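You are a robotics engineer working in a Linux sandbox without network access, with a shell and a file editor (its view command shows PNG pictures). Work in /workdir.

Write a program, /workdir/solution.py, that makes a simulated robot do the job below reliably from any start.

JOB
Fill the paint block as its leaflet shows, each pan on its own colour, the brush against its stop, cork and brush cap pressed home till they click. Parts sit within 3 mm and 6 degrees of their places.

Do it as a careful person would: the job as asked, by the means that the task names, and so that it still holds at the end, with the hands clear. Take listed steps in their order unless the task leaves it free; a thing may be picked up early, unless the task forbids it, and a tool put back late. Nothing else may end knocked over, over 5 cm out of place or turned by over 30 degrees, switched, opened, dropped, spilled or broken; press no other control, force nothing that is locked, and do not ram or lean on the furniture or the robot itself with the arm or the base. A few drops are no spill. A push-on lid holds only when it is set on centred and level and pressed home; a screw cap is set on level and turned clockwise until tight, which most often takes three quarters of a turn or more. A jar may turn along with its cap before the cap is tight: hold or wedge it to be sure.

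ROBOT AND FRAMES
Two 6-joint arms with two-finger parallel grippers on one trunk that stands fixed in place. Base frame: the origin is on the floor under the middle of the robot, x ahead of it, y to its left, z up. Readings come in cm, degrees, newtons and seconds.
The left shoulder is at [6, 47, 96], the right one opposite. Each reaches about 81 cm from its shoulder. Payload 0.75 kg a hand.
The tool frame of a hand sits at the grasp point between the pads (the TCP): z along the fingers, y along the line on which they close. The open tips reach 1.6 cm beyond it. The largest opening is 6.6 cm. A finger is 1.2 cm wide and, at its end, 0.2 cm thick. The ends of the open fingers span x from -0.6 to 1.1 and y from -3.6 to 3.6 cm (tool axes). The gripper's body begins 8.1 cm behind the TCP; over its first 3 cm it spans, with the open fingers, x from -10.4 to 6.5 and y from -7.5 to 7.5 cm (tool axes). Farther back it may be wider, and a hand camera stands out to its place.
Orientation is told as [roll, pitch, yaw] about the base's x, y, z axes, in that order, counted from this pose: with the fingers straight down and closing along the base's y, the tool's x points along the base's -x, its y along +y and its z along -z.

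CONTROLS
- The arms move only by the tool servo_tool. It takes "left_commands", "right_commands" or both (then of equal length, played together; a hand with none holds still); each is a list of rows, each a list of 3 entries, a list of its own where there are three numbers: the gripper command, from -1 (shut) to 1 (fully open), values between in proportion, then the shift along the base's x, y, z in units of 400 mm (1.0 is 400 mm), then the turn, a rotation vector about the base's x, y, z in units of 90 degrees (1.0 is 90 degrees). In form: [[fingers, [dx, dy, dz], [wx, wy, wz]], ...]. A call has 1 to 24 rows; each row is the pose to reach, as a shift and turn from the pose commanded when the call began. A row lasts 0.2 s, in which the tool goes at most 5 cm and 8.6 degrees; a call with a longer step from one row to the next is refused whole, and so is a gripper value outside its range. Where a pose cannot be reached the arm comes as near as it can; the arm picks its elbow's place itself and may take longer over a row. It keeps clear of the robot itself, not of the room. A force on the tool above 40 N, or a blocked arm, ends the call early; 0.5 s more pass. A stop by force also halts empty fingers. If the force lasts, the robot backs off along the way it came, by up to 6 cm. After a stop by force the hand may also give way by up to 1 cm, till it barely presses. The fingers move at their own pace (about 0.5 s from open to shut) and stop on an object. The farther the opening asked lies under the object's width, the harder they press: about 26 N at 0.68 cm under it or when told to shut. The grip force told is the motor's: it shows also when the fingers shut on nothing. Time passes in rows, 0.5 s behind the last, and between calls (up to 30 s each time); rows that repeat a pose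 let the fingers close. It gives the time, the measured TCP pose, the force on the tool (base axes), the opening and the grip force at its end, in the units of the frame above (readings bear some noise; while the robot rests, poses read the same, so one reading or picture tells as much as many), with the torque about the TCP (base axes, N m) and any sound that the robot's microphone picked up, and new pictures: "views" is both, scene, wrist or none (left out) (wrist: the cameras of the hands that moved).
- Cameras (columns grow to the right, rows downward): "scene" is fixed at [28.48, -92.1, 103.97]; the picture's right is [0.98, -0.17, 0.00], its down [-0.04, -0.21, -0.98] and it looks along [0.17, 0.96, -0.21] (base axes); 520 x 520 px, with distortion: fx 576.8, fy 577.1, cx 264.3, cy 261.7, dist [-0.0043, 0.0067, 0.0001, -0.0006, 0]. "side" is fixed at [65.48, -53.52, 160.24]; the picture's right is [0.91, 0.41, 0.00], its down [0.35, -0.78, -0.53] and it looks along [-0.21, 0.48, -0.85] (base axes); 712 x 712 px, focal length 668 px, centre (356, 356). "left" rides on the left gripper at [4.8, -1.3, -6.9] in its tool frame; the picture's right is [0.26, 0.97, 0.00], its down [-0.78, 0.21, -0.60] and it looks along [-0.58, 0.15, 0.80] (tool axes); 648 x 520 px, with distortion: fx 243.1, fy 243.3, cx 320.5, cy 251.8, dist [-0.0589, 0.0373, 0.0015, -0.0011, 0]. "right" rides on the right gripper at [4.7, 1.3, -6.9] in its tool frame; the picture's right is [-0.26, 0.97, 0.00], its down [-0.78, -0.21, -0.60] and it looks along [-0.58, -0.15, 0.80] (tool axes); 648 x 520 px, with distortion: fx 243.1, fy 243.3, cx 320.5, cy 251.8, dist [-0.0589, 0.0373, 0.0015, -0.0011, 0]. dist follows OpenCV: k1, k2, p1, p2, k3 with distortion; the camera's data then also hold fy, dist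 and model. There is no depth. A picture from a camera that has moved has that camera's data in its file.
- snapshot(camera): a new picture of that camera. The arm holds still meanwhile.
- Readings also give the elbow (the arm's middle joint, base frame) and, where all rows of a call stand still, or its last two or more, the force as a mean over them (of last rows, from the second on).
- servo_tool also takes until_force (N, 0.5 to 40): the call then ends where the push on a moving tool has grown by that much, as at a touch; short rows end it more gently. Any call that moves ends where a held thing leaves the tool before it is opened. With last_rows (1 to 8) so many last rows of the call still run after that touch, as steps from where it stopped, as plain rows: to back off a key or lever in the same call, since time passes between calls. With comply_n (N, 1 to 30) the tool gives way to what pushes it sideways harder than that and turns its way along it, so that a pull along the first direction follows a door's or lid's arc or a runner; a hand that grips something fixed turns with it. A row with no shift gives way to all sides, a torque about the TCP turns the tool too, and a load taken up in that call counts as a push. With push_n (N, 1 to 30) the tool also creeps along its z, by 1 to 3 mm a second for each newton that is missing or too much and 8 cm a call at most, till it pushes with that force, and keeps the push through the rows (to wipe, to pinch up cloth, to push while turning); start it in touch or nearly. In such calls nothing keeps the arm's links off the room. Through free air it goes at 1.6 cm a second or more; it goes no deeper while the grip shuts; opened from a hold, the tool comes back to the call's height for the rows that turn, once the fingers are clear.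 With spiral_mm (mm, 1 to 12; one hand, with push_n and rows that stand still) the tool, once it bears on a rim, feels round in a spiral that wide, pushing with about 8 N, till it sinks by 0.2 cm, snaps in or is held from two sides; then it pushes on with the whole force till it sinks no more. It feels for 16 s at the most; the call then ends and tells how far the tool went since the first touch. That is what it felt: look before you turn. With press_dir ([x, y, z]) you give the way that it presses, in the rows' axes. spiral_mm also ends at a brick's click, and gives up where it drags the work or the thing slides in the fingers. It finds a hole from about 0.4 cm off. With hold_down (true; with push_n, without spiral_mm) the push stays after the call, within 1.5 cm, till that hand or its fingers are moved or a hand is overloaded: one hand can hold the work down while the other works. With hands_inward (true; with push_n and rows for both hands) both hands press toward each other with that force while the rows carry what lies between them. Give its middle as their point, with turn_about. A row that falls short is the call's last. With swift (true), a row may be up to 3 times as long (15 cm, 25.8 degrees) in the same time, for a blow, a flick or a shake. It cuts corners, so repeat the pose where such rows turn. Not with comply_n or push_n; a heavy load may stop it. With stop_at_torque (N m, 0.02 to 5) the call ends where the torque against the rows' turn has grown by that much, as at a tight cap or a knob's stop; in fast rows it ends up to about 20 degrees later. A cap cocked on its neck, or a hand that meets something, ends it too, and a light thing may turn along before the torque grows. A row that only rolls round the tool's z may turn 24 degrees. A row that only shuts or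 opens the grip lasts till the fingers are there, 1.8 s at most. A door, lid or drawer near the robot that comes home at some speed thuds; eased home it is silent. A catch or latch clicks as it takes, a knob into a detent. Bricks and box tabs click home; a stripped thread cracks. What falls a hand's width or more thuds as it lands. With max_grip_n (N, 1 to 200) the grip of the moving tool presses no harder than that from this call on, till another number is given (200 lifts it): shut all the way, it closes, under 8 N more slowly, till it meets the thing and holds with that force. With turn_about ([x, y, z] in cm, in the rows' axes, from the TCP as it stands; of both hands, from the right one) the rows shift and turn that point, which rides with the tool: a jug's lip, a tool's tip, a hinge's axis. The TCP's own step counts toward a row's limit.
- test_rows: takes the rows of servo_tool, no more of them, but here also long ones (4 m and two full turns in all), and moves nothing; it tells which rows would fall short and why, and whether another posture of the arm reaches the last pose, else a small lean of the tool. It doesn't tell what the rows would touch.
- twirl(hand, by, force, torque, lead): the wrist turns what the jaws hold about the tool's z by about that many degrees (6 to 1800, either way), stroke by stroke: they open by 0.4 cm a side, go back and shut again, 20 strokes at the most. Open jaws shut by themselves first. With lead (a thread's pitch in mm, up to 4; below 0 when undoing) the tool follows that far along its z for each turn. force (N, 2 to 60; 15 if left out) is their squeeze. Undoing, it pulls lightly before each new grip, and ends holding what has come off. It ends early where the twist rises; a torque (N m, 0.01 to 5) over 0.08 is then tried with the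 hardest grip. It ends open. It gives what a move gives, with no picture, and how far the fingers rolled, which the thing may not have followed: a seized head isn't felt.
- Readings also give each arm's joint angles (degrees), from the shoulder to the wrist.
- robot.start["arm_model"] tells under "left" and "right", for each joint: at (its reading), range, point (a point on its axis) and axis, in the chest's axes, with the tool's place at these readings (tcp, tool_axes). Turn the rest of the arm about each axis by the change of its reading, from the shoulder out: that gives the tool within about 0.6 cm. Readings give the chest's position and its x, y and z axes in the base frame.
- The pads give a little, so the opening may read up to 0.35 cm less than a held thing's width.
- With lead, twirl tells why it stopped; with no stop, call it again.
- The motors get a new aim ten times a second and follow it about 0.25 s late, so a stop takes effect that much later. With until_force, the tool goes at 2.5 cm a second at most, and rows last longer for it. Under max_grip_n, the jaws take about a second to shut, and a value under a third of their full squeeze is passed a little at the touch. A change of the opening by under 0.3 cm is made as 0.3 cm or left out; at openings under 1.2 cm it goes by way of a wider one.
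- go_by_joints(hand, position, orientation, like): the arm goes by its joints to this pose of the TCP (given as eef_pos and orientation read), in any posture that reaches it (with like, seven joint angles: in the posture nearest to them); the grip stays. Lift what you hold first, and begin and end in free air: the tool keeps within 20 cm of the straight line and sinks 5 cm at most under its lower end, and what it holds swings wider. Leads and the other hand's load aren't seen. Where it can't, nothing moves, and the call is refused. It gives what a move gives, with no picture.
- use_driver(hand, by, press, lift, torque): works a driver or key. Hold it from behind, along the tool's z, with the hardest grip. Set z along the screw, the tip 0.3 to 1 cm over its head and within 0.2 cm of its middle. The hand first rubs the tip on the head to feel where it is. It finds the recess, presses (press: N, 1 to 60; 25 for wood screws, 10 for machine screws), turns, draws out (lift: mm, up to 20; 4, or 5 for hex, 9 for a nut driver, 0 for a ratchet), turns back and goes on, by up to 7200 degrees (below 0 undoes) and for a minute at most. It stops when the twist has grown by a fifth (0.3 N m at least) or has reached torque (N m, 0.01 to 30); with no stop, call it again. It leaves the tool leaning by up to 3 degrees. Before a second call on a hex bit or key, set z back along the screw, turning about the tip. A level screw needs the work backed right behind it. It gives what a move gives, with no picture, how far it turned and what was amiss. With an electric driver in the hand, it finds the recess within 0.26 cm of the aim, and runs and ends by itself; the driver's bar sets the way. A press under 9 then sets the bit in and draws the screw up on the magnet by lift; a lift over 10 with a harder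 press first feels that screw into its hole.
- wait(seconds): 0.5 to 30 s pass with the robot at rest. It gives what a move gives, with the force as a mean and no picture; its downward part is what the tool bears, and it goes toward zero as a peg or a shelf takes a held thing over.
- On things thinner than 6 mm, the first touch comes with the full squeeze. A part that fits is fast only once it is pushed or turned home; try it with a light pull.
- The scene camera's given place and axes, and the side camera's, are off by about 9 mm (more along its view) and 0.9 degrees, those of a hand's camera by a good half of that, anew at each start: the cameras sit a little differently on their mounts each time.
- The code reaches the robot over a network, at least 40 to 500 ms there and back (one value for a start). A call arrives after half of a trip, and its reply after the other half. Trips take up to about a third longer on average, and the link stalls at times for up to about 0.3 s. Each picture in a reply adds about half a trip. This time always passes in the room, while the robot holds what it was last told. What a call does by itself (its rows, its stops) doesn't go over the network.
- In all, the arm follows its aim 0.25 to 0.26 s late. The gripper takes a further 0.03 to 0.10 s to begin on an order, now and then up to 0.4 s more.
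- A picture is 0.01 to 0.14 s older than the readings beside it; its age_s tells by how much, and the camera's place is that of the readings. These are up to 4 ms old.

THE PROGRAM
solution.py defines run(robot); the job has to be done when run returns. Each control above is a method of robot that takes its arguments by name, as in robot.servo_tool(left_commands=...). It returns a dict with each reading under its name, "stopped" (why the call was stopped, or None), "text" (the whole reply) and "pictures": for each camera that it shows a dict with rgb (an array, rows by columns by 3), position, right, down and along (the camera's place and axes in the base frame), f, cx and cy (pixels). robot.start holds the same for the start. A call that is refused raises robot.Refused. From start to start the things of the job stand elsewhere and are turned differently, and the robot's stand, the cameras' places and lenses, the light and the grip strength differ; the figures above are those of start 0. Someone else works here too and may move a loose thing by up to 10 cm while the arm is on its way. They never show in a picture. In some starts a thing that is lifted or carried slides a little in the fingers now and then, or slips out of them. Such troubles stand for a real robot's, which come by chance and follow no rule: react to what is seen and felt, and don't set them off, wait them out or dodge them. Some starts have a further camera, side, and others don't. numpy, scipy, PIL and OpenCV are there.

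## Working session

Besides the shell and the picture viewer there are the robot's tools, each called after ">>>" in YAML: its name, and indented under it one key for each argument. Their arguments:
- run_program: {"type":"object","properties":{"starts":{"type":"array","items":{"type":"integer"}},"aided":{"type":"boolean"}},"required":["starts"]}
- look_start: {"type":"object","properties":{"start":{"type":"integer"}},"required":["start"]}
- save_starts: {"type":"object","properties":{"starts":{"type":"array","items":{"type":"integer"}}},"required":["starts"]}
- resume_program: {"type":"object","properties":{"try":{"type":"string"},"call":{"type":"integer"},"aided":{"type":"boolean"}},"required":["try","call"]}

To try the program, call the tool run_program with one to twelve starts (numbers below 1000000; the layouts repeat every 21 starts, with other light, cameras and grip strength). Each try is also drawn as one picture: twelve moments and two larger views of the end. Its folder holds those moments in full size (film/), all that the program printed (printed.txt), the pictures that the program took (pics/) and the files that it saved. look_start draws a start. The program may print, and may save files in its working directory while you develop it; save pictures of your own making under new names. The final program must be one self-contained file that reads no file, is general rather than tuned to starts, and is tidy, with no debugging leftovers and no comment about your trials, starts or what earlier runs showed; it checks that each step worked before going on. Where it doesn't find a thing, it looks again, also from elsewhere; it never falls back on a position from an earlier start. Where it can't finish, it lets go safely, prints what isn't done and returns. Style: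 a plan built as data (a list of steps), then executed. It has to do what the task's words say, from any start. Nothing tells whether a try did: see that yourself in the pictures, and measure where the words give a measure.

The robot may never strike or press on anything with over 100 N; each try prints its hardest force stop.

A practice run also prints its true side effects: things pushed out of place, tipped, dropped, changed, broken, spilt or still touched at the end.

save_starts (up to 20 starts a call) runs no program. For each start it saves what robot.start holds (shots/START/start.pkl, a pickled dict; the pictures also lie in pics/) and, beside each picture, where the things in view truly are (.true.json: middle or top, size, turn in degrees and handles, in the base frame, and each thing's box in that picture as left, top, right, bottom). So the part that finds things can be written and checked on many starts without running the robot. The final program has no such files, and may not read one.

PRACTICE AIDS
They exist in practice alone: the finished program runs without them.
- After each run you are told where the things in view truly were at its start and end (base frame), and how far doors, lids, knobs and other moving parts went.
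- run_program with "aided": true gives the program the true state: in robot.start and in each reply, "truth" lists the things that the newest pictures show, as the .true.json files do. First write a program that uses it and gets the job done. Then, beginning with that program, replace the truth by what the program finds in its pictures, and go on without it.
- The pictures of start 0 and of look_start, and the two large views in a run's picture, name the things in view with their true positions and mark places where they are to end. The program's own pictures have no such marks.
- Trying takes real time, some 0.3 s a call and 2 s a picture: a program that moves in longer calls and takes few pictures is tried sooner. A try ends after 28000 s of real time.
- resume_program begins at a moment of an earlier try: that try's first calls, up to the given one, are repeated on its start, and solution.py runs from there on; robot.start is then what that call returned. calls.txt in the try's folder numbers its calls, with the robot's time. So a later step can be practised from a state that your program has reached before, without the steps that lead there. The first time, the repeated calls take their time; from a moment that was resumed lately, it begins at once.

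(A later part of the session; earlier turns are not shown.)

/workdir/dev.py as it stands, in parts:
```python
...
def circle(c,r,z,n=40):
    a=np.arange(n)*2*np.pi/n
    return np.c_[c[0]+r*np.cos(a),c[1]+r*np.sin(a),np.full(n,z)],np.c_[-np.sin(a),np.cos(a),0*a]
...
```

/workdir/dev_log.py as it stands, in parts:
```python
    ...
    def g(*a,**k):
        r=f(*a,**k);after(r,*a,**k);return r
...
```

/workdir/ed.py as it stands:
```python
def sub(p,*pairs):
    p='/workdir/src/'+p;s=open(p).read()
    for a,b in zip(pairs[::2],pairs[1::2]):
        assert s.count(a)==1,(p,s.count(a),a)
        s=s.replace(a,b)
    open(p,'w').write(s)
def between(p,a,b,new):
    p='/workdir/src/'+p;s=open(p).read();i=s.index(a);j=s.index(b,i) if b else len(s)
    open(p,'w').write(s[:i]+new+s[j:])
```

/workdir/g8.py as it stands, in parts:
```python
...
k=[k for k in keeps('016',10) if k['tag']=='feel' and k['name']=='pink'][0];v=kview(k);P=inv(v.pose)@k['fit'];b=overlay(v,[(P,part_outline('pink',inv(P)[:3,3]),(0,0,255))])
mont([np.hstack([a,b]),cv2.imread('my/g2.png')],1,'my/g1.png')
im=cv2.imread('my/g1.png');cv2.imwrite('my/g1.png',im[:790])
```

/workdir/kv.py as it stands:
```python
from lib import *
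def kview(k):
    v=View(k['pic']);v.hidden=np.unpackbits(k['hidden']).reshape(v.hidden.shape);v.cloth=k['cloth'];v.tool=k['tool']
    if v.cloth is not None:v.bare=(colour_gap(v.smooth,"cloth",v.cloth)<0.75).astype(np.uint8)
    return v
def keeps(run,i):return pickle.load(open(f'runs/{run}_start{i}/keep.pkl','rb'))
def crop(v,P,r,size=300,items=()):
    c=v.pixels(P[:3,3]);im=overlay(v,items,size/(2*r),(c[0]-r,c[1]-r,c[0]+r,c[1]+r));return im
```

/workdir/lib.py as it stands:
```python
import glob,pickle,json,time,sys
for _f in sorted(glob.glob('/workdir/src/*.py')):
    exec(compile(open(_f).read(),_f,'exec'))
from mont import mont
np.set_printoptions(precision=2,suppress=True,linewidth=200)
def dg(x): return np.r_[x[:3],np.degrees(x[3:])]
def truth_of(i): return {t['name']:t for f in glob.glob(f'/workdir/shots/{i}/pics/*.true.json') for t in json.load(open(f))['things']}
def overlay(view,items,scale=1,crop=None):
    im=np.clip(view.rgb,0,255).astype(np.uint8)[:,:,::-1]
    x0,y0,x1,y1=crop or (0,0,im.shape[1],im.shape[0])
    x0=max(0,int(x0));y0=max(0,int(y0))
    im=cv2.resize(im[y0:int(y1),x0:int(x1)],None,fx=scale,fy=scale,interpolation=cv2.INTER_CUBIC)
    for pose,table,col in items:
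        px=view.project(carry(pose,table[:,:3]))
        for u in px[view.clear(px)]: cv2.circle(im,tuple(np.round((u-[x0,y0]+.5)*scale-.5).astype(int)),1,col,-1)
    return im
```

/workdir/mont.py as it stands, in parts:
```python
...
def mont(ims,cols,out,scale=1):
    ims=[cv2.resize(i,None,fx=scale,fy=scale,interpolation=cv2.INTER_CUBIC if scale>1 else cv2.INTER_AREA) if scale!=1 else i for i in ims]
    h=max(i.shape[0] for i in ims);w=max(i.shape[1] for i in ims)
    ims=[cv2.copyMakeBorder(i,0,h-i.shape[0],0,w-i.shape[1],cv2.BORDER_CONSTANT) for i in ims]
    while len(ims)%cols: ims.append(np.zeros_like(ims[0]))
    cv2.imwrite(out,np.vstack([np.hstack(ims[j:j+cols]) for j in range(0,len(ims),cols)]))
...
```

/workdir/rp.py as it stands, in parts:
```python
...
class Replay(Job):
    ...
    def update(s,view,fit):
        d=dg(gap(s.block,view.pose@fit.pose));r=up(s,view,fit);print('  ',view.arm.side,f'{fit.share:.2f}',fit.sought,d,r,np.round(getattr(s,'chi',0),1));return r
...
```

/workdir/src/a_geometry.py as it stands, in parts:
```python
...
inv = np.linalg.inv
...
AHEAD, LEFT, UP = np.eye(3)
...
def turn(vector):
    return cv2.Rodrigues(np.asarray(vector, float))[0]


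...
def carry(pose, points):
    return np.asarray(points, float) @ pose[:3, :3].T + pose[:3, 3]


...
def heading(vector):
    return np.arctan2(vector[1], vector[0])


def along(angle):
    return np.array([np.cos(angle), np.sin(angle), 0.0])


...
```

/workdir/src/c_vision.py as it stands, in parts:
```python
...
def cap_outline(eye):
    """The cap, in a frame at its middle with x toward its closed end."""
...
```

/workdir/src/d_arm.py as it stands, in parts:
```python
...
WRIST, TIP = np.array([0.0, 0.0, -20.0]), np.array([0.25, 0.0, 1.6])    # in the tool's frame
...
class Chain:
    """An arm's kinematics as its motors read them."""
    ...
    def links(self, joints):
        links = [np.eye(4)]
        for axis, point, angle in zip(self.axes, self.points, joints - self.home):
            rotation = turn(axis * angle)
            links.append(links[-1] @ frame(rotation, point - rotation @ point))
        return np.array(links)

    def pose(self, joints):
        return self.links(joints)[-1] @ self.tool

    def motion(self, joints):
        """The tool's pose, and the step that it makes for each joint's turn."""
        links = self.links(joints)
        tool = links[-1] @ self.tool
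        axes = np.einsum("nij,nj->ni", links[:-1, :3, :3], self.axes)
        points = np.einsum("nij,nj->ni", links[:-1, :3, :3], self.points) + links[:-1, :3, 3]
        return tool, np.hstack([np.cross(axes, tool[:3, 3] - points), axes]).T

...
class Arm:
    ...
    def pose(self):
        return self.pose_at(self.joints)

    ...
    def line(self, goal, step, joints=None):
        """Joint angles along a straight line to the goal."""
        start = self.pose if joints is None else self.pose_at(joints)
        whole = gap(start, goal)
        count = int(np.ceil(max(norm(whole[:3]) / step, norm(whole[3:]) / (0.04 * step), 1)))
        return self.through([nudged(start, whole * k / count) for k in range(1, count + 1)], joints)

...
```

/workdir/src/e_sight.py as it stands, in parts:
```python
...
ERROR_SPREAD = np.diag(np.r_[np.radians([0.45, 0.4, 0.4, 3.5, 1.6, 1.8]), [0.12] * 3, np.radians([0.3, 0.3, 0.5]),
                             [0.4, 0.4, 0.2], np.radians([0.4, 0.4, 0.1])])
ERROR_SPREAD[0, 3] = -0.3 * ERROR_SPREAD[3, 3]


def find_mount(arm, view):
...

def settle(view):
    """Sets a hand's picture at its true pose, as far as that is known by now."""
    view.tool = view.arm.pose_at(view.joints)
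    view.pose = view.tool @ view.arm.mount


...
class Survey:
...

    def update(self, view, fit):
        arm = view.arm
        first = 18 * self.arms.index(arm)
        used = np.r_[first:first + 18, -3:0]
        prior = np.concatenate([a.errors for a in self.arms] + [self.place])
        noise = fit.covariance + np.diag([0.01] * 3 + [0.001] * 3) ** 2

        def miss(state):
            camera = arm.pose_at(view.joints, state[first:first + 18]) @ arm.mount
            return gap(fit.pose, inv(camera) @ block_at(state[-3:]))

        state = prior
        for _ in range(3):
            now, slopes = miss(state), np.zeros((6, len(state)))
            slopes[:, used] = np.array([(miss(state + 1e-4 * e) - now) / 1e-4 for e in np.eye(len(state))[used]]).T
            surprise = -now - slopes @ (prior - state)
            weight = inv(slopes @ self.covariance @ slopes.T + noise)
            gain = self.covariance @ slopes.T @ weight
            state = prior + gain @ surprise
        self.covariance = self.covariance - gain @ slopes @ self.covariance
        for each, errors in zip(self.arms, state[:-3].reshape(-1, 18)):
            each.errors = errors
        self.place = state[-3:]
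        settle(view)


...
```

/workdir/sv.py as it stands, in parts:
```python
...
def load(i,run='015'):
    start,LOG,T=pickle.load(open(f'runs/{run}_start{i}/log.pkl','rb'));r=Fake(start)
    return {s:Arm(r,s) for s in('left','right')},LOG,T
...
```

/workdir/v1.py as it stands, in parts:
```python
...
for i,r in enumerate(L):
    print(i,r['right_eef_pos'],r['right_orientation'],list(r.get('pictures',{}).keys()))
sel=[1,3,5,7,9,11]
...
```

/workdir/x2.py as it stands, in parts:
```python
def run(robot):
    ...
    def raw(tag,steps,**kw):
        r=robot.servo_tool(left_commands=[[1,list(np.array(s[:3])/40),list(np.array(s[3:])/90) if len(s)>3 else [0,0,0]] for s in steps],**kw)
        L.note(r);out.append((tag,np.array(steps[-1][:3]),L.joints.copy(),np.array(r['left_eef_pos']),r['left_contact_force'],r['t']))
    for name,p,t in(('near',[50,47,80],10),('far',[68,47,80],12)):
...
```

```bash
cd /workdir && cat > m1.py <<'E'
from sv import *
from collections import defaultdict
R=[]
for i in (22,23,24,26,27,28,30,32,33):
    start=pickle.load(open(f'runs/017_start{i}/state.pkl','rb'))[4];C={s:Chain(start,s) for s in('left','right')}
    for m in pickle.load(open(f'runs/017_start{i}/moves.pkl','rb')):
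        m['i']=i;m['C']=C[m['side']];R.append(m)
if __name__=='__main__':
    D=defaultdict(list)
    for m in R:
        C=m['C'];g=C.pose(m['path'][-1]);p=C.pose(m['q']);b=heading(g[:3,3]-C.shoulder)
        e=turn(-UP*b)@(carry(p,TIP)-carry(g,TIP))
        D[tuple(m['by'])].append(np.r_[e,np.degrees(m['q']-m['path'][-1])])
    for k,v in sorted(D.items()):
        v=np.array(v)
        if len(v)>8:print(k,len(v),'mean',v.mean(0)[:3],'sd',v.std(0),'max',abs(v).max(0)[:3])
E
python m1.py
```

```text
('drag', 'draw_block_near', 'act') 12 mean [ 0.09 -0.48  0.01] sd [0.11 0.69 0.02 0.3  0.23 0.45 0.66 0.37 0.93] max [0.2  1.61 0.04]
('grip', 'drag', 'draw_block_near') 24 mean [0.04 0.09 0.03] sd [0.1  0.49 0.1  0.38 0.1  0.24 0.28 0.26 0.68] max [0.24 1.05 0.26]
('grip', 'let_go', 'cap_brush') 9 mean [0.08 0.22 0.04] sd [0.1  0.2  0.07 0.22 0.06 0.12 0.21 0.19 0.38] max [0.26 0.6  0.14]
('grip', 'let_go', 'insert') 109 mean [-0.02 -0.01 -0.05] sd [0.07 0.06 0.1  0.06 0.06 0.25 0.2  0.31 0.21] max [0.37 0.28 0.43]
('grip', 'let_go', 'lay_brush') 9 mean [ 0.04  0.3  -0.13] sd [0.13 0.34 0.15 0.34 0.16 0.43 0.24 0.44 0.11] max [0.27 1.17 0.4 ]
('grip', 'let_go', 'put_down') 19 mean [ 0.01 -0.01 -0.09] sd [0.08 0.1  0.17 0.13 0.23 0.26 0.27 0.29 0.29] max [0.21 0.35 0.63]
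('grip', 'pick', '_pick') 148 mean [ 0.05 -0.   -0.02] sd [0.07 0.05 0.04 0.06 0.09 0.19 0.32 0.22 0.37] max [0.27 0.18 0.18]
('guide', '_guide', 'cap_brush') 54 mean [-0.06 -0.07 -0.07] sd [0.22 0.32 0.15 0.33 0.25 0.37 0.34 0.45 0.36] max [0.7  1.06 0.56]
('guide', '_guide', 'insert') 327 mean [-0.01  0.03 -0.04] sd [0.15 0.1  0.24 0.09 0.36 0.62 0.3  0.45 0.37] max [0.54 0.45 0.74]
('guide', '_guide', 'lay_brush') 36 mean [-0.01 -0.1  -0.06] sd [0.15 0.14 0.18 0.13 0.18 0.36 0.24 0.5  0.28] max [0.37 0.64 0.55]
('lift', 'cap_brush', 'act') 9 mean [-0.11  0.19 -0.13] sd [0.15 0.24 0.11 0.23 0.12 0.2  0.46 0.37 0.4 ] max [0.42 0.87 0.36]
('lift', 'cork', 'act') 20 mean [-0.09 -0.   -0.18] sd [0.09 0.06 0.26 0.03 0.36 0.43 0.14 0.32 0.11] max [0.23 0.14 0.64]
('lift', 'drag', 'draw_block_near') 12 mean [-0.01  0.27 -0.12] sd [0.14 0.53 0.22 0.43 0.26 0.41 0.3  0.35 0.47] max [0.3  1.6  0.41]
('lift', 'let_go', 'cap_brush') 9 mean [ 0.21 -0.1  -0.05] sd [0.25 0.16 0.31 0.06 0.31 0.42 0.61 0.37 0.41] max [0.54 0.54 0.88]
('lift', 'let_go', 'insert') 109 mean [-0.09 -0.01 -0.32] sd [0.15 0.06 0.3  0.05 0.3  0.38 0.2  0.35 0.24] max [0.55 0.22 1.28]
('lift', 'let_go', 'lay_brush') 9 mean [ 0.02  0.02 -0.31] sd [0.13 0.08 0.21 0.1  0.31 0.35 0.19 0.29 0.18] max [0.24 0.16 0.74]
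('lift', 'let_go', 'put_down') 19 mean [-0.   -0.04 -0.06] sd [0.14 0.08 0.28 0.05 0.4  0.31 0.22 0.27 0.23] max [0.29 0.22 0.64]
('lift', 'recover', 'act') 10 mean [-0.16 -0.    0.05] sd [1.19 0.26 0.59 0.08 2.95 6.52 1.86 3.42 2.28] max [3.26 0.58 1.45]
('lift', 'seat', 'act') 22 mean [-0.13 -0.02 -0.26] sd [0.11 0.11 0.26 0.09 0.33 0.41 0.16 0.44 0.21] max [0.31 0.34 0.88]
('move', 'descend', 'drag') 27 mean [-0.02  0.02 -0.2 ] sd [0.16 0.15 0.3  0.13 0.33 0.46 0.4  0.5  0.44] max [0.49 0.3  0.83]
('move', 'descend', 'pick') 314 mean [ 0.01 -0.   -0.02] sd [0.18 0.12 0.2  0.12 0.24 0.42 0.41 0.39 0.46] max [0.59 0.45 0.99]
('move', 'descend', 'touch') 69 mean [-0.03  0.01 -0.04] sd [0.23 0.1  0.25 0.08 0.23 0.38 0.36 0.34 0.43] max [0.64 0.22 0.79]
('move', 'put_down', 'g') 19 mean [0.08 0.05 0.08] sd [0.13 0.07 0.03 0.1  0.31 0.6  0.32 0.45 0.36] max [0.31 0.14 0.16]
('move', 'seat', 'act') 11 mean [0.26 0.01 0.48] sd [0.13 0.14 0.14 0.08 0.29 0.52 0.1  0.5  0.15] max [0.44 0.25 0.71]
('travel', 'bring', 'cap_brush') 18 mean [-0.06  0.05 -0.11] sd [0.18 0.14 0.19 0.31 0.47 0.84 0.83 1.   0.88] max [0.53 0.29 0.53]
('travel', 'bring', 'insert') 115 mean [-0.16 -0.06 -0.36] sd [0.21 0.26 0.32 0.16 0.39 0.86 0.79 0.77 0.97] max [0.63 1.34 1.37]
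('travel', 'bring', 'lay_brush') 9 mean [ 0.21  0.19 -0.29] sd [0.19 0.09 0.2  0.21 0.39 0.72 0.7  0.49 0.84] max [0.59 0.36 0.6 ]
('travel', 'drag', 'draw_block_near') 12 mean [-0.3   0.18 -0.72] sd [0.3  0.32 0.68 0.21 0.58 1.62 0.53 1.46 0.64] max [0.77 0.61 1.74]
('travel', 'find_mouth', 'cap_brush') 15 mean [-0.1   0.01  0.41] sd [ 2.02  1.21  0.52  1.79  6.66 12.03  7.74  9.47  6.89] max [6.55 3.21 1.59]
('travel', 'overview', 'look_over') 72 mean [ 0.05  0.03 -0.11] sd [0.22 0.17 0.32 0.23 0.34 0.45 0.94 0.44 0.99] max [0.68 0.45 0.9 ]
('travel', 'park', 'travel') 65 mean [ 0.36 -0.12  1.11] sd [0.71 0.6  0.29 0.87 0.42 0.46 0.76 2.34 0.99] max [5.85 4.53 2.46]
('travel', 'park', 'withdraw') 17 mean [0.16 0.43 0.74] sd [0.44 0.36 0.22 2.63 0.45 1.15 5.15 0.98 6.33] max [1.4  1.55 1.04]
('travel', 'pick', '_pick') 152 mean [0.08 0.07 0.12] sd [0.31 0.29 0.55 0.29 0.57 0.92 0.8  1.01 0.86] max [0.85 1.59 1.47]
('travel', 'put_down', 'g') 19 mean [-0.12 -0.01 -0.08] sd [0.16 0.15 0.19 0.12 0.28 0.44 0.39 0.47 0.5 ] max [0.38 0.35 0.46]
('travel', 'touch', 'cap_brush') 9 mean [-0.48 -0.16 -0.68] sd [0.09 0.23 0.15 0.17 0.2  0.18 0.74 0.27 1.03] max [0.69 0.48 0.98]
('travel', 'touch', 'cork') 10 mean [-0.01 -0.09  0.08] sd [0.06 0.2  0.15 0.17 0.14 0.24 0.25 0.27 0.27] max [0.13 0.43 0.34]
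('travel', 'touch', 'seat') 11 mean [ 0.   -0.02  0.1 ] sd [0.12 0.1  0.2  0.09 0.37 0.59 0.29 0.68 0.36] max [0.2  0.21 0.43]
('travel', 'view_from', 'look_over') 72 mean [ 0.01  0.01 -0.41] sd [0.17 0.16 0.44 0.21 0.68 1.32 0.69 1.34 0.6 ] max [0.42 0.62 1.5 ]
('travel', 'view_from', 'pictures') 18 mean [ 0.08 -0.08 -0.17] sd [0.22 0.2  0.3  0.32 0.43 0.62 1.12 0.82 1.39] max [0.47 0.59 0.99]
```

```bash
cd /workdir && cat > m2.py <<'E'
from m1 import *
def plot(series,fn,W=620,H=260):
    ims=[]
    for title,xs,ys,cols in series:
        im=np.full((H,W,3),255,np.uint8);x0,x1=np.percentile(xs,[0,100]);y0,y1=np.percentile(ys,[0.3,99.7])
        Y=lambda y:int(H-10-(y-y0)/(y1-y0+1e-9)*(H-30))
        for g in np.arange(np.ceil(y0*2)/2,y1,0.5):cv2.line(im,(0,Y(g)),(W,Y(g)),(220,220,220));cv2.putText(im,f'{g:.1f}',(0,Y(g)),0,.35,(0,0,0))
        for x,y,c in zip(xs,ys,cols):cv2.circle(im,(int(30+(x-x0)/(x1-x0+1e-9)*(W-40)),Y(y)),2,c,-1)
        cv2.putText(im,f'{title} x {x0:.1f}..{x1:.1f}',(40,12),0,.45,(0,0,0));ims.append(im)
    mont(ims,2,fn,1)
if __name__=='__main__':
    free=[m for m in R if m['i']!=24 and (m['by'][0]=='travel' or m['by'][1]=='descend')]
    S=[]
    for j in range(6):
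        xs,ys,cs=[],[],[]
        for m in free:
            P=np.vstack([m['q0'],m['path']])[:,j];d=np.sign(P[-1]-P[-2]);k=len(P)-1
            while k>0 and np.sign(P[k]-P[k-1])==d:k-=1
            run=np.degrees(P[-1]-P[k])
            xs.append(np.sign(run)*np.sqrt(min(abs(run),16)));ys.append(np.degrees(m['aim'][j]-m['q'][j]));cs.append((255,0,0) if m['side']=='left' else (0,0,255))
        S.append((f'joint {j} lead vs sqrt(last run)',xs,ys,cs))
    plot(S,'my/g1.png')
E
python m2.py
```

```text
(no output)
```

View /workdir/my/g1.png

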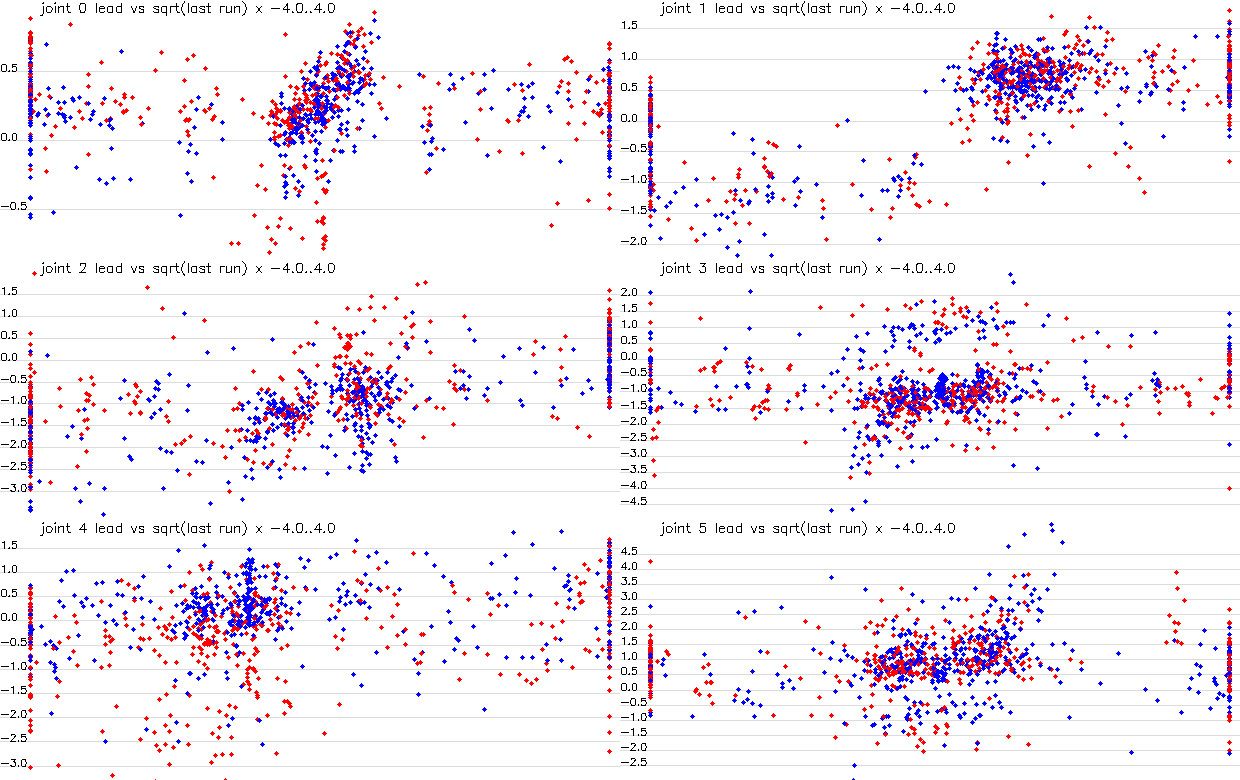

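```bash
cd /workdir && cat > m3.py <<'E'
from m2 import *
from scipy.optimize import least_squares
keys=sorted({(m['i'],m['side']) for m in R if m['i'] not in(24,30)})
rows=[]
for m in R:
    if (m['i'],m['side']) not in keys or not(m['by'][0]=='travel' or m['by'][1]=='descend' or m['by'][0]=='lift'):continue
    C=m['C'];T,J=C.motion(m['aim']);Ji=inv(J)
    B=Ji@block_diag(np.eye(3),T[:3,:3])   # joint change for offset (base shift, tool turn)
    P=np.vstack([m['q0'],m['path'][:-1],m['q']]);L=C.links(m['q']);pts=np.einsum('nij,nj->ni',L[:-1,:3,:3],C.points)+L[:-1,:3,3]
    b=along(m['q'][0]);tool=C.pose(m['q'])
    rad=np.array([(pts[2]-pts[1])@b,(pts[4]-pts[2])@b,(tool[:3,3]-pts[4])@b])/30
    s=np.zeros(6)
    PP=np.vstack([m['q0'],m['path']])
    for j in range(6):
        p=PP[:,j];d=np.sign(p[-1]-p[-2]);k=len(p)-1
        while k>0 and np.sign(p[k]-p[k-1])==d:k-=1
        run=np.degrees(p[-1]-p[k]);run2=np.degrees(m['q'][j]-p[k])
        s[j]=d if min(abs(run),run2*d)>.4 and abs(run)<6 else 0
    rows.append((keys.index((m['i'],m['side'])),B,np.degrees(m['aim']-m['q']),s,rad,m))
K=len(keys);A=[];y=[];tag=[]
NF=8
for k,B,lead,s,rad,m in rows:
    for j in range(6):
        if s[j]:
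            a=np.zeros(6*K+6*NF);a[6*k:6*k+6]=-B[j]*np.r_[[57.3]*3,[1]*3]
            a[6*K+NF*j:6*K+NF*(j+1)]=np.r_[1,rad,s[j],s[j]*rad]*([1]*8 if j in(1,2,4) else [0,0,0,0,1,0,0,0])*([0]+[1]*7)
            A.append(a);y.append(lead[j]);tag.append((j,k,s[j],m['n']))
A=np.array(A);y=np.array(y);tag=np.array(tag);w=np.ones(len(y))
for it in range(5):
    x=np.linalg.lstsq(np.vstack([A*w[:,None],.02*np.eye(A.shape[1])]),np.r_[y*w,np.zeros(A.shape[1])],rcond=None)[0];r=y-A@x;w=1/np.sqrt(1+(r/.3)**2)
for k in range(K):print(keys[k],x[6*k:6*k+6])
for j in range(6):print(j,(tag[:,0]==j).sum(),x[6*K+NF*j:6*K+NF*(j+1)],'sd',r[tag[:,0]==j].std().round(2),'mad',np.median(abs(r[tag[:,0]==j])).round(2))
plot([(f'j{j}',tag[tag[:,0]==j,1]+tag[tag[:,0]==j,3]/300,r[tag[:,0]==j],[(255,0,0) if s>0 else (0,0,255) for s in tag[tag[:,0]==j,2]]) for j in range(6)],'my/g1.png')
for i in (22,23,26):
    st=pickle.load(open(f'runs/017_start{i}/state.pkl','rb'))[4];print(i,st['left_eef_pos'],st['left_orientation'],st['right_eef_pos'],st['right_orientation'])
E
python m3.py
```

```text
(22, 'left') [-0.08 -0.14 -0.29  0.5  -0.15  0.11]
(22, 'right') [ 0.14 -0.02  0.58 -1.   -0.69  0.16]
(23, 'left') [-0.36 -0.04 -0.42  0.77  0.1   0.31]
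(23, 'right') [ 0.29  0.16  0.54 -0.86 -0.94  0.02]
(26, 'left') [-0.36 -0.18 -0.17  1.06  0.16  0.42]
(26, 'right') [ 0.11  0.07  0.45 -1.07 -0.61  0.12]
(27, 'left') [-0.16 -0.07 -0.27  0.86  0.07  0.01]
(27, 'right') [ 0.14  0.05  0.31 -0.88 -0.71  0.08]
(28, 'left') [-0.22  0.11 -0.45 -0.68  0.3   0.02]
(28, 'right') [ 0.15  0.08  0.3  -0.85 -0.62  0.02]
(32, 'left') [-0.14 -0.08 -0.18  1.04 -0.16  0.02]
(32, 'right') [ 0.11  0.02  0.26 -0.84 -0.72  0.1 ]
(33, 'left') [-0.21 -0.07 -0.14  0.79  0.09  0.36]
(33, 'right') [ 0.11  0.14  0.55 -1.1  -0.67  0.15]
0 83 [ 0.    0.    0.    0.    0.13  0.   -0.    0.  ] sd 0.17 mad 0.09
1 551 [ 0.   -0.33 -0.43 -0.24  1.07  0.54 -0.71  0.44] sd 0.31 mad 0.17
2 324 [ 0.   -2.48  1.57 -0.82  0.72  1.03 -1.38 -0.44] sd 0.55 mad 0.25
3 224 [ 0.   0.   0.   0.   0.1 -0.   0.  -0. ] sd 0.27 mad 0.17
4 550 [ 0.    0.76 -1.1   0.23  0.14  0.5  -0.36 -0.07] sd 0.33 mad 0.23
5 228 [ 0.  -0.   0.   0.   0.1 -0.  -0.  -0. ] sd 0.29 mad 0.14
22 [33.88, 29.63, 102.36] [0.4, 0.6, -0.1] [34.81, -4.88, 99.09] [-0.6, 0.7, 0.4]
23 [39.43, 28.7, 105.64] [0.4, 0.6, 0.0] [39.64, -12.59, 95.04] [-0.7, 0.6, 0.3]
26 [32.69, 13.31, 102.53] [0.7, 0.6, -0.2] [27.78, -7.62, 106.4] [-0.8, 0.5, 0.3]
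```

View /workdir/my/g1.png

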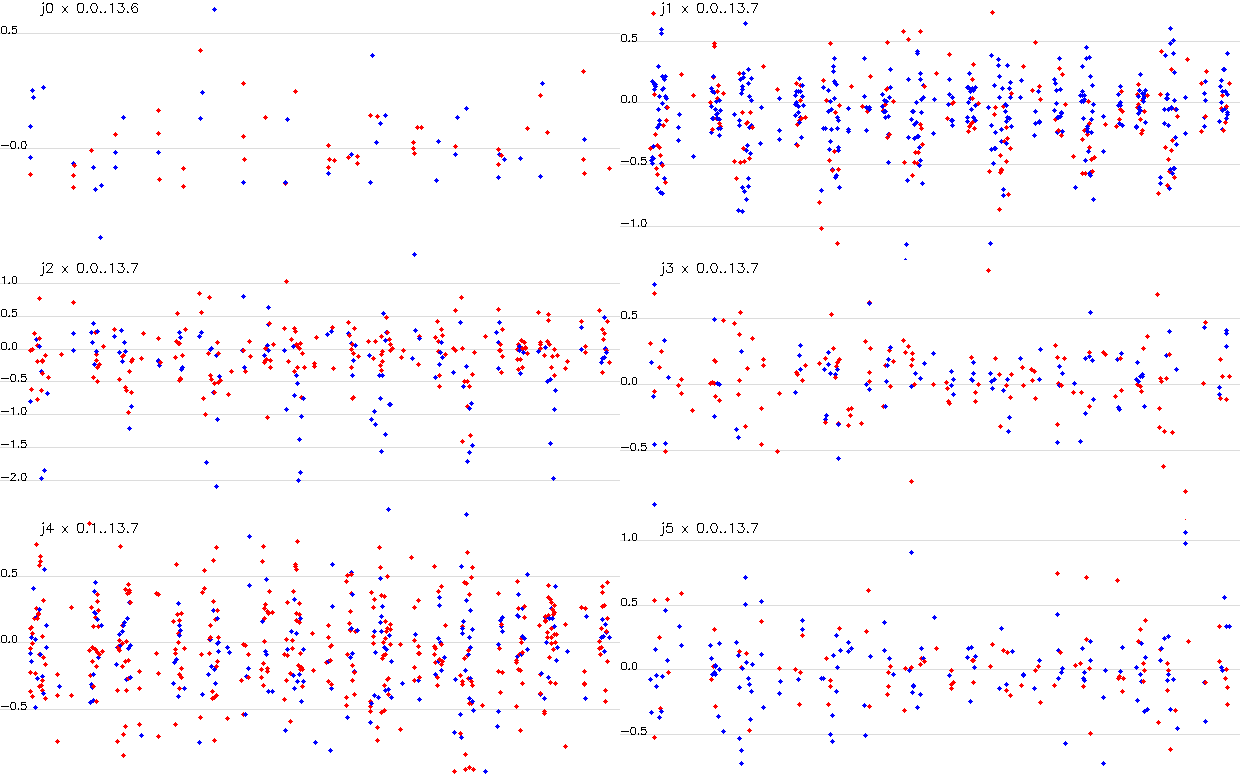

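```bash
cd /workdir && python - <<'E'
from kv import *
ims=[]
for i in (24,26,22,33,30,28):
    k=[k for k in keeps('017',i) if k['tag']=='feel' and k['name']=='cap'][-1]
    v=kview(k);P=inv(v.pose)@k['fit']
    ims.append(overlay(v,[(P,cap_outline(inv(P)[:3,3]),(0,0,255))]))
mont(ims,3,'my/g1.png',.8)
E
```

```text
(no output)
```

View /workdir/my/g1.png

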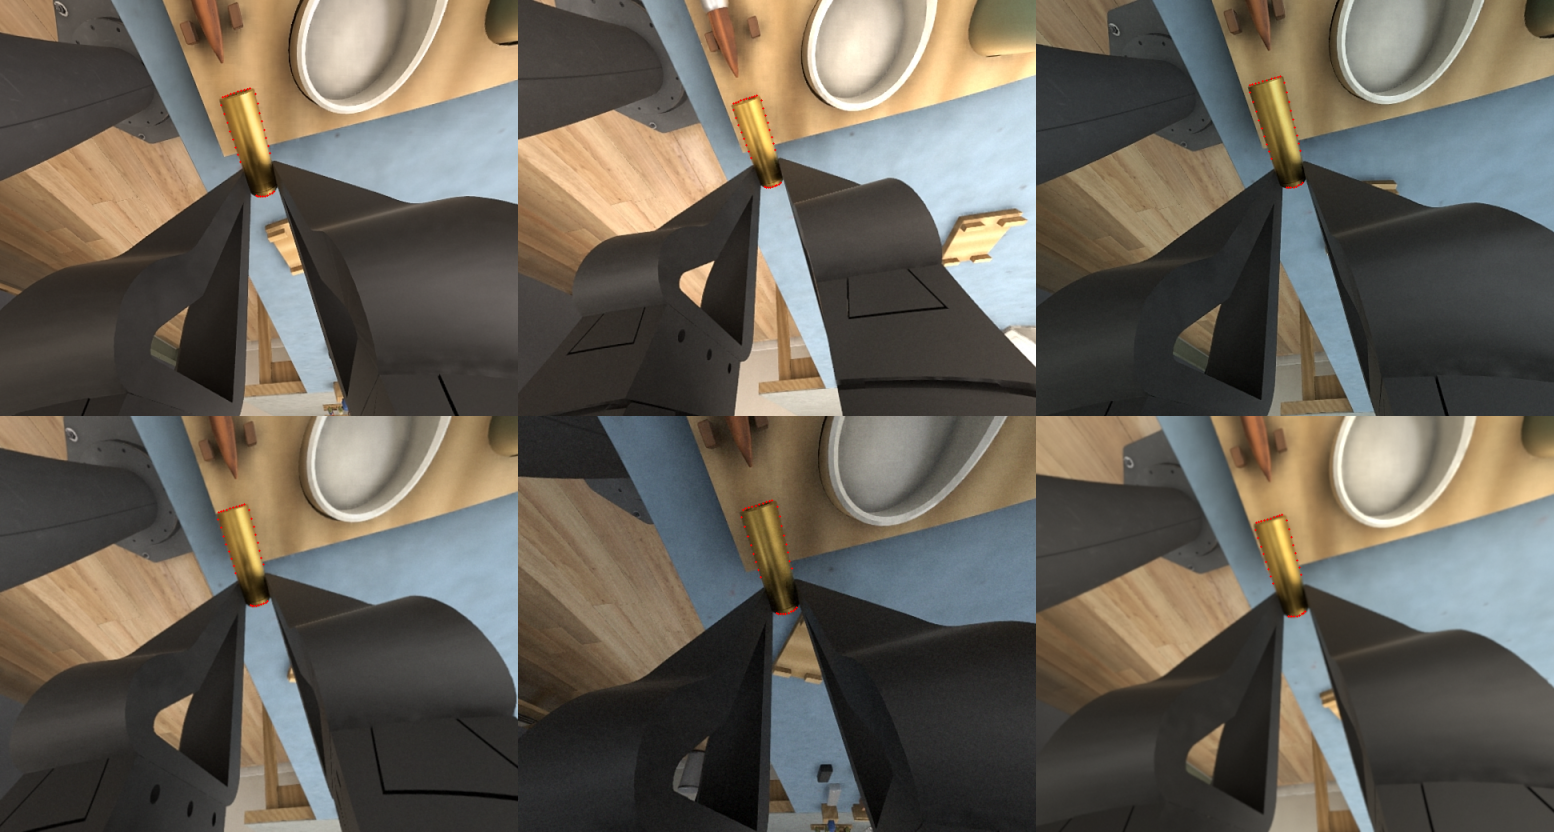

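```bash
cd /workdir && for i in 22 23 24 25 26 27 28 30 32 33; do python - <<E
import re
L=open('runs/017_start$i/dev.txt').read().split('== ')
for s in L:
    if s.count('seated?')>1 and not s.startswith('cork'):
        print($i,'\n'.join(l[:220] for l in s.split('\n') if re.search('pick |guide|seated|feel',l)))
E
done
```

```text
22 [44] pick orange left at [58.26 34.02 73.91] lean 15 swerve 0
[49]    feel orange 0.97 [-0.02 -0.   -0.06  0.22 -0.5  -0.  ]
[52]    guide swerve 0 [-0.34  0.12  1.09] F[-5  5  0] | [0.08 0.24 0.73] F[-8  6  6] | [0.34 0.13 0.57] F[0 0 8]
[54]    seated? orange 0.87 0.33 [  0.13  -0.09   0.32  -8.26 -11.93   0.02]
[60]    seated? orange 0.97 0.61 [ 0.06 -0.05  0.01 -0.64 -0.44  0.  ]
24 [95] pick pink left at [64.37 24.37 73.94] lean 12 swerve -10
[100]    feel pink 1.00 [ 0.13 -0.01 -0.42 -0.19 -1.8  -0.  ]
[103]    guide swerve 0 [-0.3  -0.2   0.63] F[ 5 -5  6] | [-0.11  0.13  0.27] F[-4  4  9] | [0.07 0.11 0.26] F[ 4 -3  5]
[105]    seated? pink 0.40 0.40 [-0.55  0.29  0.7   2.03  1.77  0.  ]
[111]    seated? pink 0.47 0.46 [-0.28  0.17  0.65 -2.24 -6.65  0.01]
[117]    seated? pink 1.00 1.00 [ 0.11 -0.06 -0.11  0.3   0.8  -0.  ]
24 [158] pick pot right at [ 47.88 -14.29  73.94] lean 18 swerve 0
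[163]    feel pot 0.90 [ 0.13  0.   -0.01 -0.11 -0.27 -0.  ]
[166]    guide swerve 0 [-0.28 -0.23  0.84] F[ 6  6 -2] | [ 0.01 -0.06  0.48] F[-6 -7  2] | [ 0.11 -0.    0.27] F[4 2 2]
[168]    seated? pot 0.91 0.73 [ 0.08  0.05  0.12  1.28 -4.53 -0.01]
[174]    seated? pot 0.96 0.85 [ 0.1   0.06  0.13  1.52 -4.6  -0.01]
[180]    seated? pot 0.94 0.87 [ 0.08  0.02  0.12 -0.3  -4.5  -0.  ]
24 [181] pick pot right at [50.61 -2.99 74.97] lean 18 swerve 0
[182]    seated? pot 0.94 0.77 [ 0.04  0.   -0.01 -0.17 -0.23 -0.01]
[186]    feel pot 0.84 [ 0.07 -0.02 -0.04 -0.81 -2.25 -0.04]
[189]    guide swerve 0 [-0.35  0.15  1.08] F[-6 -5  0] | [ 0.06 -0.01  0.22] F[-8 -6  1] | [0.11 0.02 0.04] F[ 6  6 -1]
[191]    seated? pot 0.94 0.78 [-0.01 -0.01 -0.01 -0.49  0.24  0.  ]
28 [80] pick orange left at [64.67 18.54 74.01] lean 18 swerve 0
[85]    feel orange 1.00 [ 0.09 -0.    0.04 -0.38 -0.17 -0.  ]
[88]    guide swerve 0 [-0.12 -0.04  1.15] F[ 7 -7 -2] | [0.14 0.07 0.73] F[-6  5  1] | [0.26 0.02 0.56] F[ 2 -1  3]
[90]    seated? orange 0.87 0.60 [  0.14  -0.07   0.29  -5.67 -11.45  -0.01]
[97]    seated? orange 0.97 0.70 [ 0.04 -0.03 -0.   -0.37 -0.07  0.  ]
30 [109] pick black left at [46.6  25.52 73.95] lean 27 swerve -50
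[115]    feel black 0.92 [-0.21  0.   -0.02 -0.15  0.39 -0.  ]
[117]    feel black 0.91 [-0.02  0.01  0.01  0.17  0.06  0.  ]
[120]    guide swerve 0 [-0.32 -0.02  0.79] F[ 1 -1  0] | [-0.06 -0.14  0.64] F[-7 10  5] | [ 0.55 -0.09  0.54] F[ 1 -1  5]
[122]    seated? black 1.00 0.98 [  0.08  -0.2    0.29 -13.85  -3.87   0.01]
[128]    seated? black 1.00 0.99 [ 0.01 -0.07  0.   -0.05  0.18  0.  ]
32 [37] pick red right at [39.4  12.11 73.92] lean 27 swerve 0
[42]    feel red 0.94 [ 0.01 -0.    0.02  0.06  0.38 -0.  ]
[45]    guide swerve 1 [-0.31  0.21  1.07] F[ 6  5 -3] | [ 0.16 -0.03  0.73] F[-5 -6  2] | [ 0.17 -0.04  0.57] F[1 0 3]
[47]    seated? red 0.99 0.92 [ 0.11  0.11  0.32 10.78 -8.58 -0.02]
[53]    seated? red 1.00 0.94 [ 0.04  0.04 -0.   -0.25 -0.46  0.  ]
32 [53] pick orange left at [58.19 26.54 73.93] lean 21 swerve -70
[60]    feel orange 1.00 [ 0.2   0.    0.03  0.6  -0.24 -0.  ]
[63]    guide swerve 0 [-0.37 -0.17  0.64] F[ 6 -5  5] | [0.23 0.08 0.73] F[-6  7  3] | [ 0.28 -0.    0.6 ] F[ 3 -2  4]
[65]    seated? orange 0.96 0.78 [  0.14  -0.05   0.25  -5.16 -10.82   0.  ]
[71]    seated? orange 0.99 0.74 [ 0.04 -0.02  0.   -0.33 -0.25  0.  ]
32 [102] pick pink left at [59.83  7.29 73.86] lean 24 swerve 0
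[107]    feel pink 0.91 [ 0.04 -0.03  0.01 -0.7  -0.67 -0.  ]
[110]    guide swerve 0 [-0.38 -0.01  0.6 ] F[0 0 5] | [ 0.07 -0.09  0.31] F[-4  4  8] | [ 0.26 -0.09  0.31] F[ 3 -3  4]
[112]    seated? pink 0.43 0.41 [-0.58  0.5   0.69  2.74 -1.95  0.  ]
[118]    seated? pink 0.94 0.91 [-0.03  0.01 -0.06 -0.04 -0.03  0.  ]
32 [149] pick dish right at [ 59.9  -40.78  73.99] lean 9 swerve 0
[155]    feel dish 0.86 [ 0.02 -0.   -0.03 -0.49 -0.4  -0.  ]
[158]    guide swerve 30 [-0.49 -0.18  1.27] F[1 0 1] | [-0.07 -0.12  0.32] F[-6 -4  2] | [ 0.03 -0.12  0.23] F[4 2 2]
[160]    seated? dish 1.00 1.00 [ 0.13  0.02  0.11  0.75 -4.09 -0.  ]
[166]    seated? dish 0.99 0.99 [ 0.13  0.02  0.18  0.48 -3.75 -0.02]
```

```bash
cd /workdir && python - <<'E'
from ed import *
sub('e_sight.py','''    def update(self, view, fit):
        arm = view.arm''','''    def update(self, view, fit):
        """Takes in a fit of the block, unless it is too far from what was expected; tells which."""
        arm = view.arm''',
'''        self.covariance = self.covariance - gain''','''        self.chi = surprise @ weight @ surprise
        if surprise @ weight @ surprise > UNLIKELY:
            return False
        self.covariance = self.covariance - gain''',
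'''        settle(view)


def block_at''','''        settle(view)
        return True


def block_at''',
'''ERROR_SPREAD[0, 3] = -0.3 * ERROR_SPREAD[3, 3]
''','''ERROR_SPREAD[0, 3] = -0.3 * ERROR_SPREAD[3, 3]
UNLIKELY = 1500                                         # a squared miss, in usual amounts
''')
E
FAST=1 python rp.py 017 22 23 24 25 26 27 28 30 32 33 | grep "True\|False\|^[0-9]" | awk '{ if (NF==1) printf "\n%s: ",$1; else printf "%s%s ", substr($1,1,1),$NF}'
```

```text
22: l1.4 l1.2 r6.9 r3.3 r10.0 r24.9 r1.4 r1.8 l1.7 l7.4 l1.8 l1.6 
23: l3.3 l2.1 r3.6 r2.0 r4.6 r1.3 r0.4 r0.5 l2.0 l6.8 l12.1 l3.1 
24: l0.1 l3.4 r6.3 r5.2 r6.4 r7.6 r13.7 r7.1 l4.8 l2.8 l12.5 l4.2 
25: l1.2 l1.3 l1.0 r2.7 r3.8 r4.0 r4911.0 r3324.2 l1567.8 l3890.3 l921.5 l1860.7 
26: r1.5 l4.4 l3.6 r2.2 r6.7 r4.8 r10.2 r2.8 l5.1 l1.3 l9.9 l6.1 
27: r0.5 l1.9 l2.8 r5.5 r1.0 r3.7 r1.6 r1.6 l2.6 l3.2 l2.9 l3.1 
28: r0.3 l1.1 r2.7 r1.3 r3.9 r8.6 r0.7 l3.1 l1.2 l1.3 l4.3 
30: r0.6 l2.5 l2.4 l2.0 r2.0 r1.9 r2.7 r5.0 r3.0 l7.0 l1.4 l2.6 l2.8 
32: r2.8 l2.3 l2.7 r2.5 r4.0 r5.2 r13.7 r11.0 l2.5 l4.4 l10.7 l3.6 
33: l2.1 l1.2 r14.0 r0.7 r5.2 r4.8 r11.2 r22.5 l6.0 l3.6 l17.4 l14.8 
```

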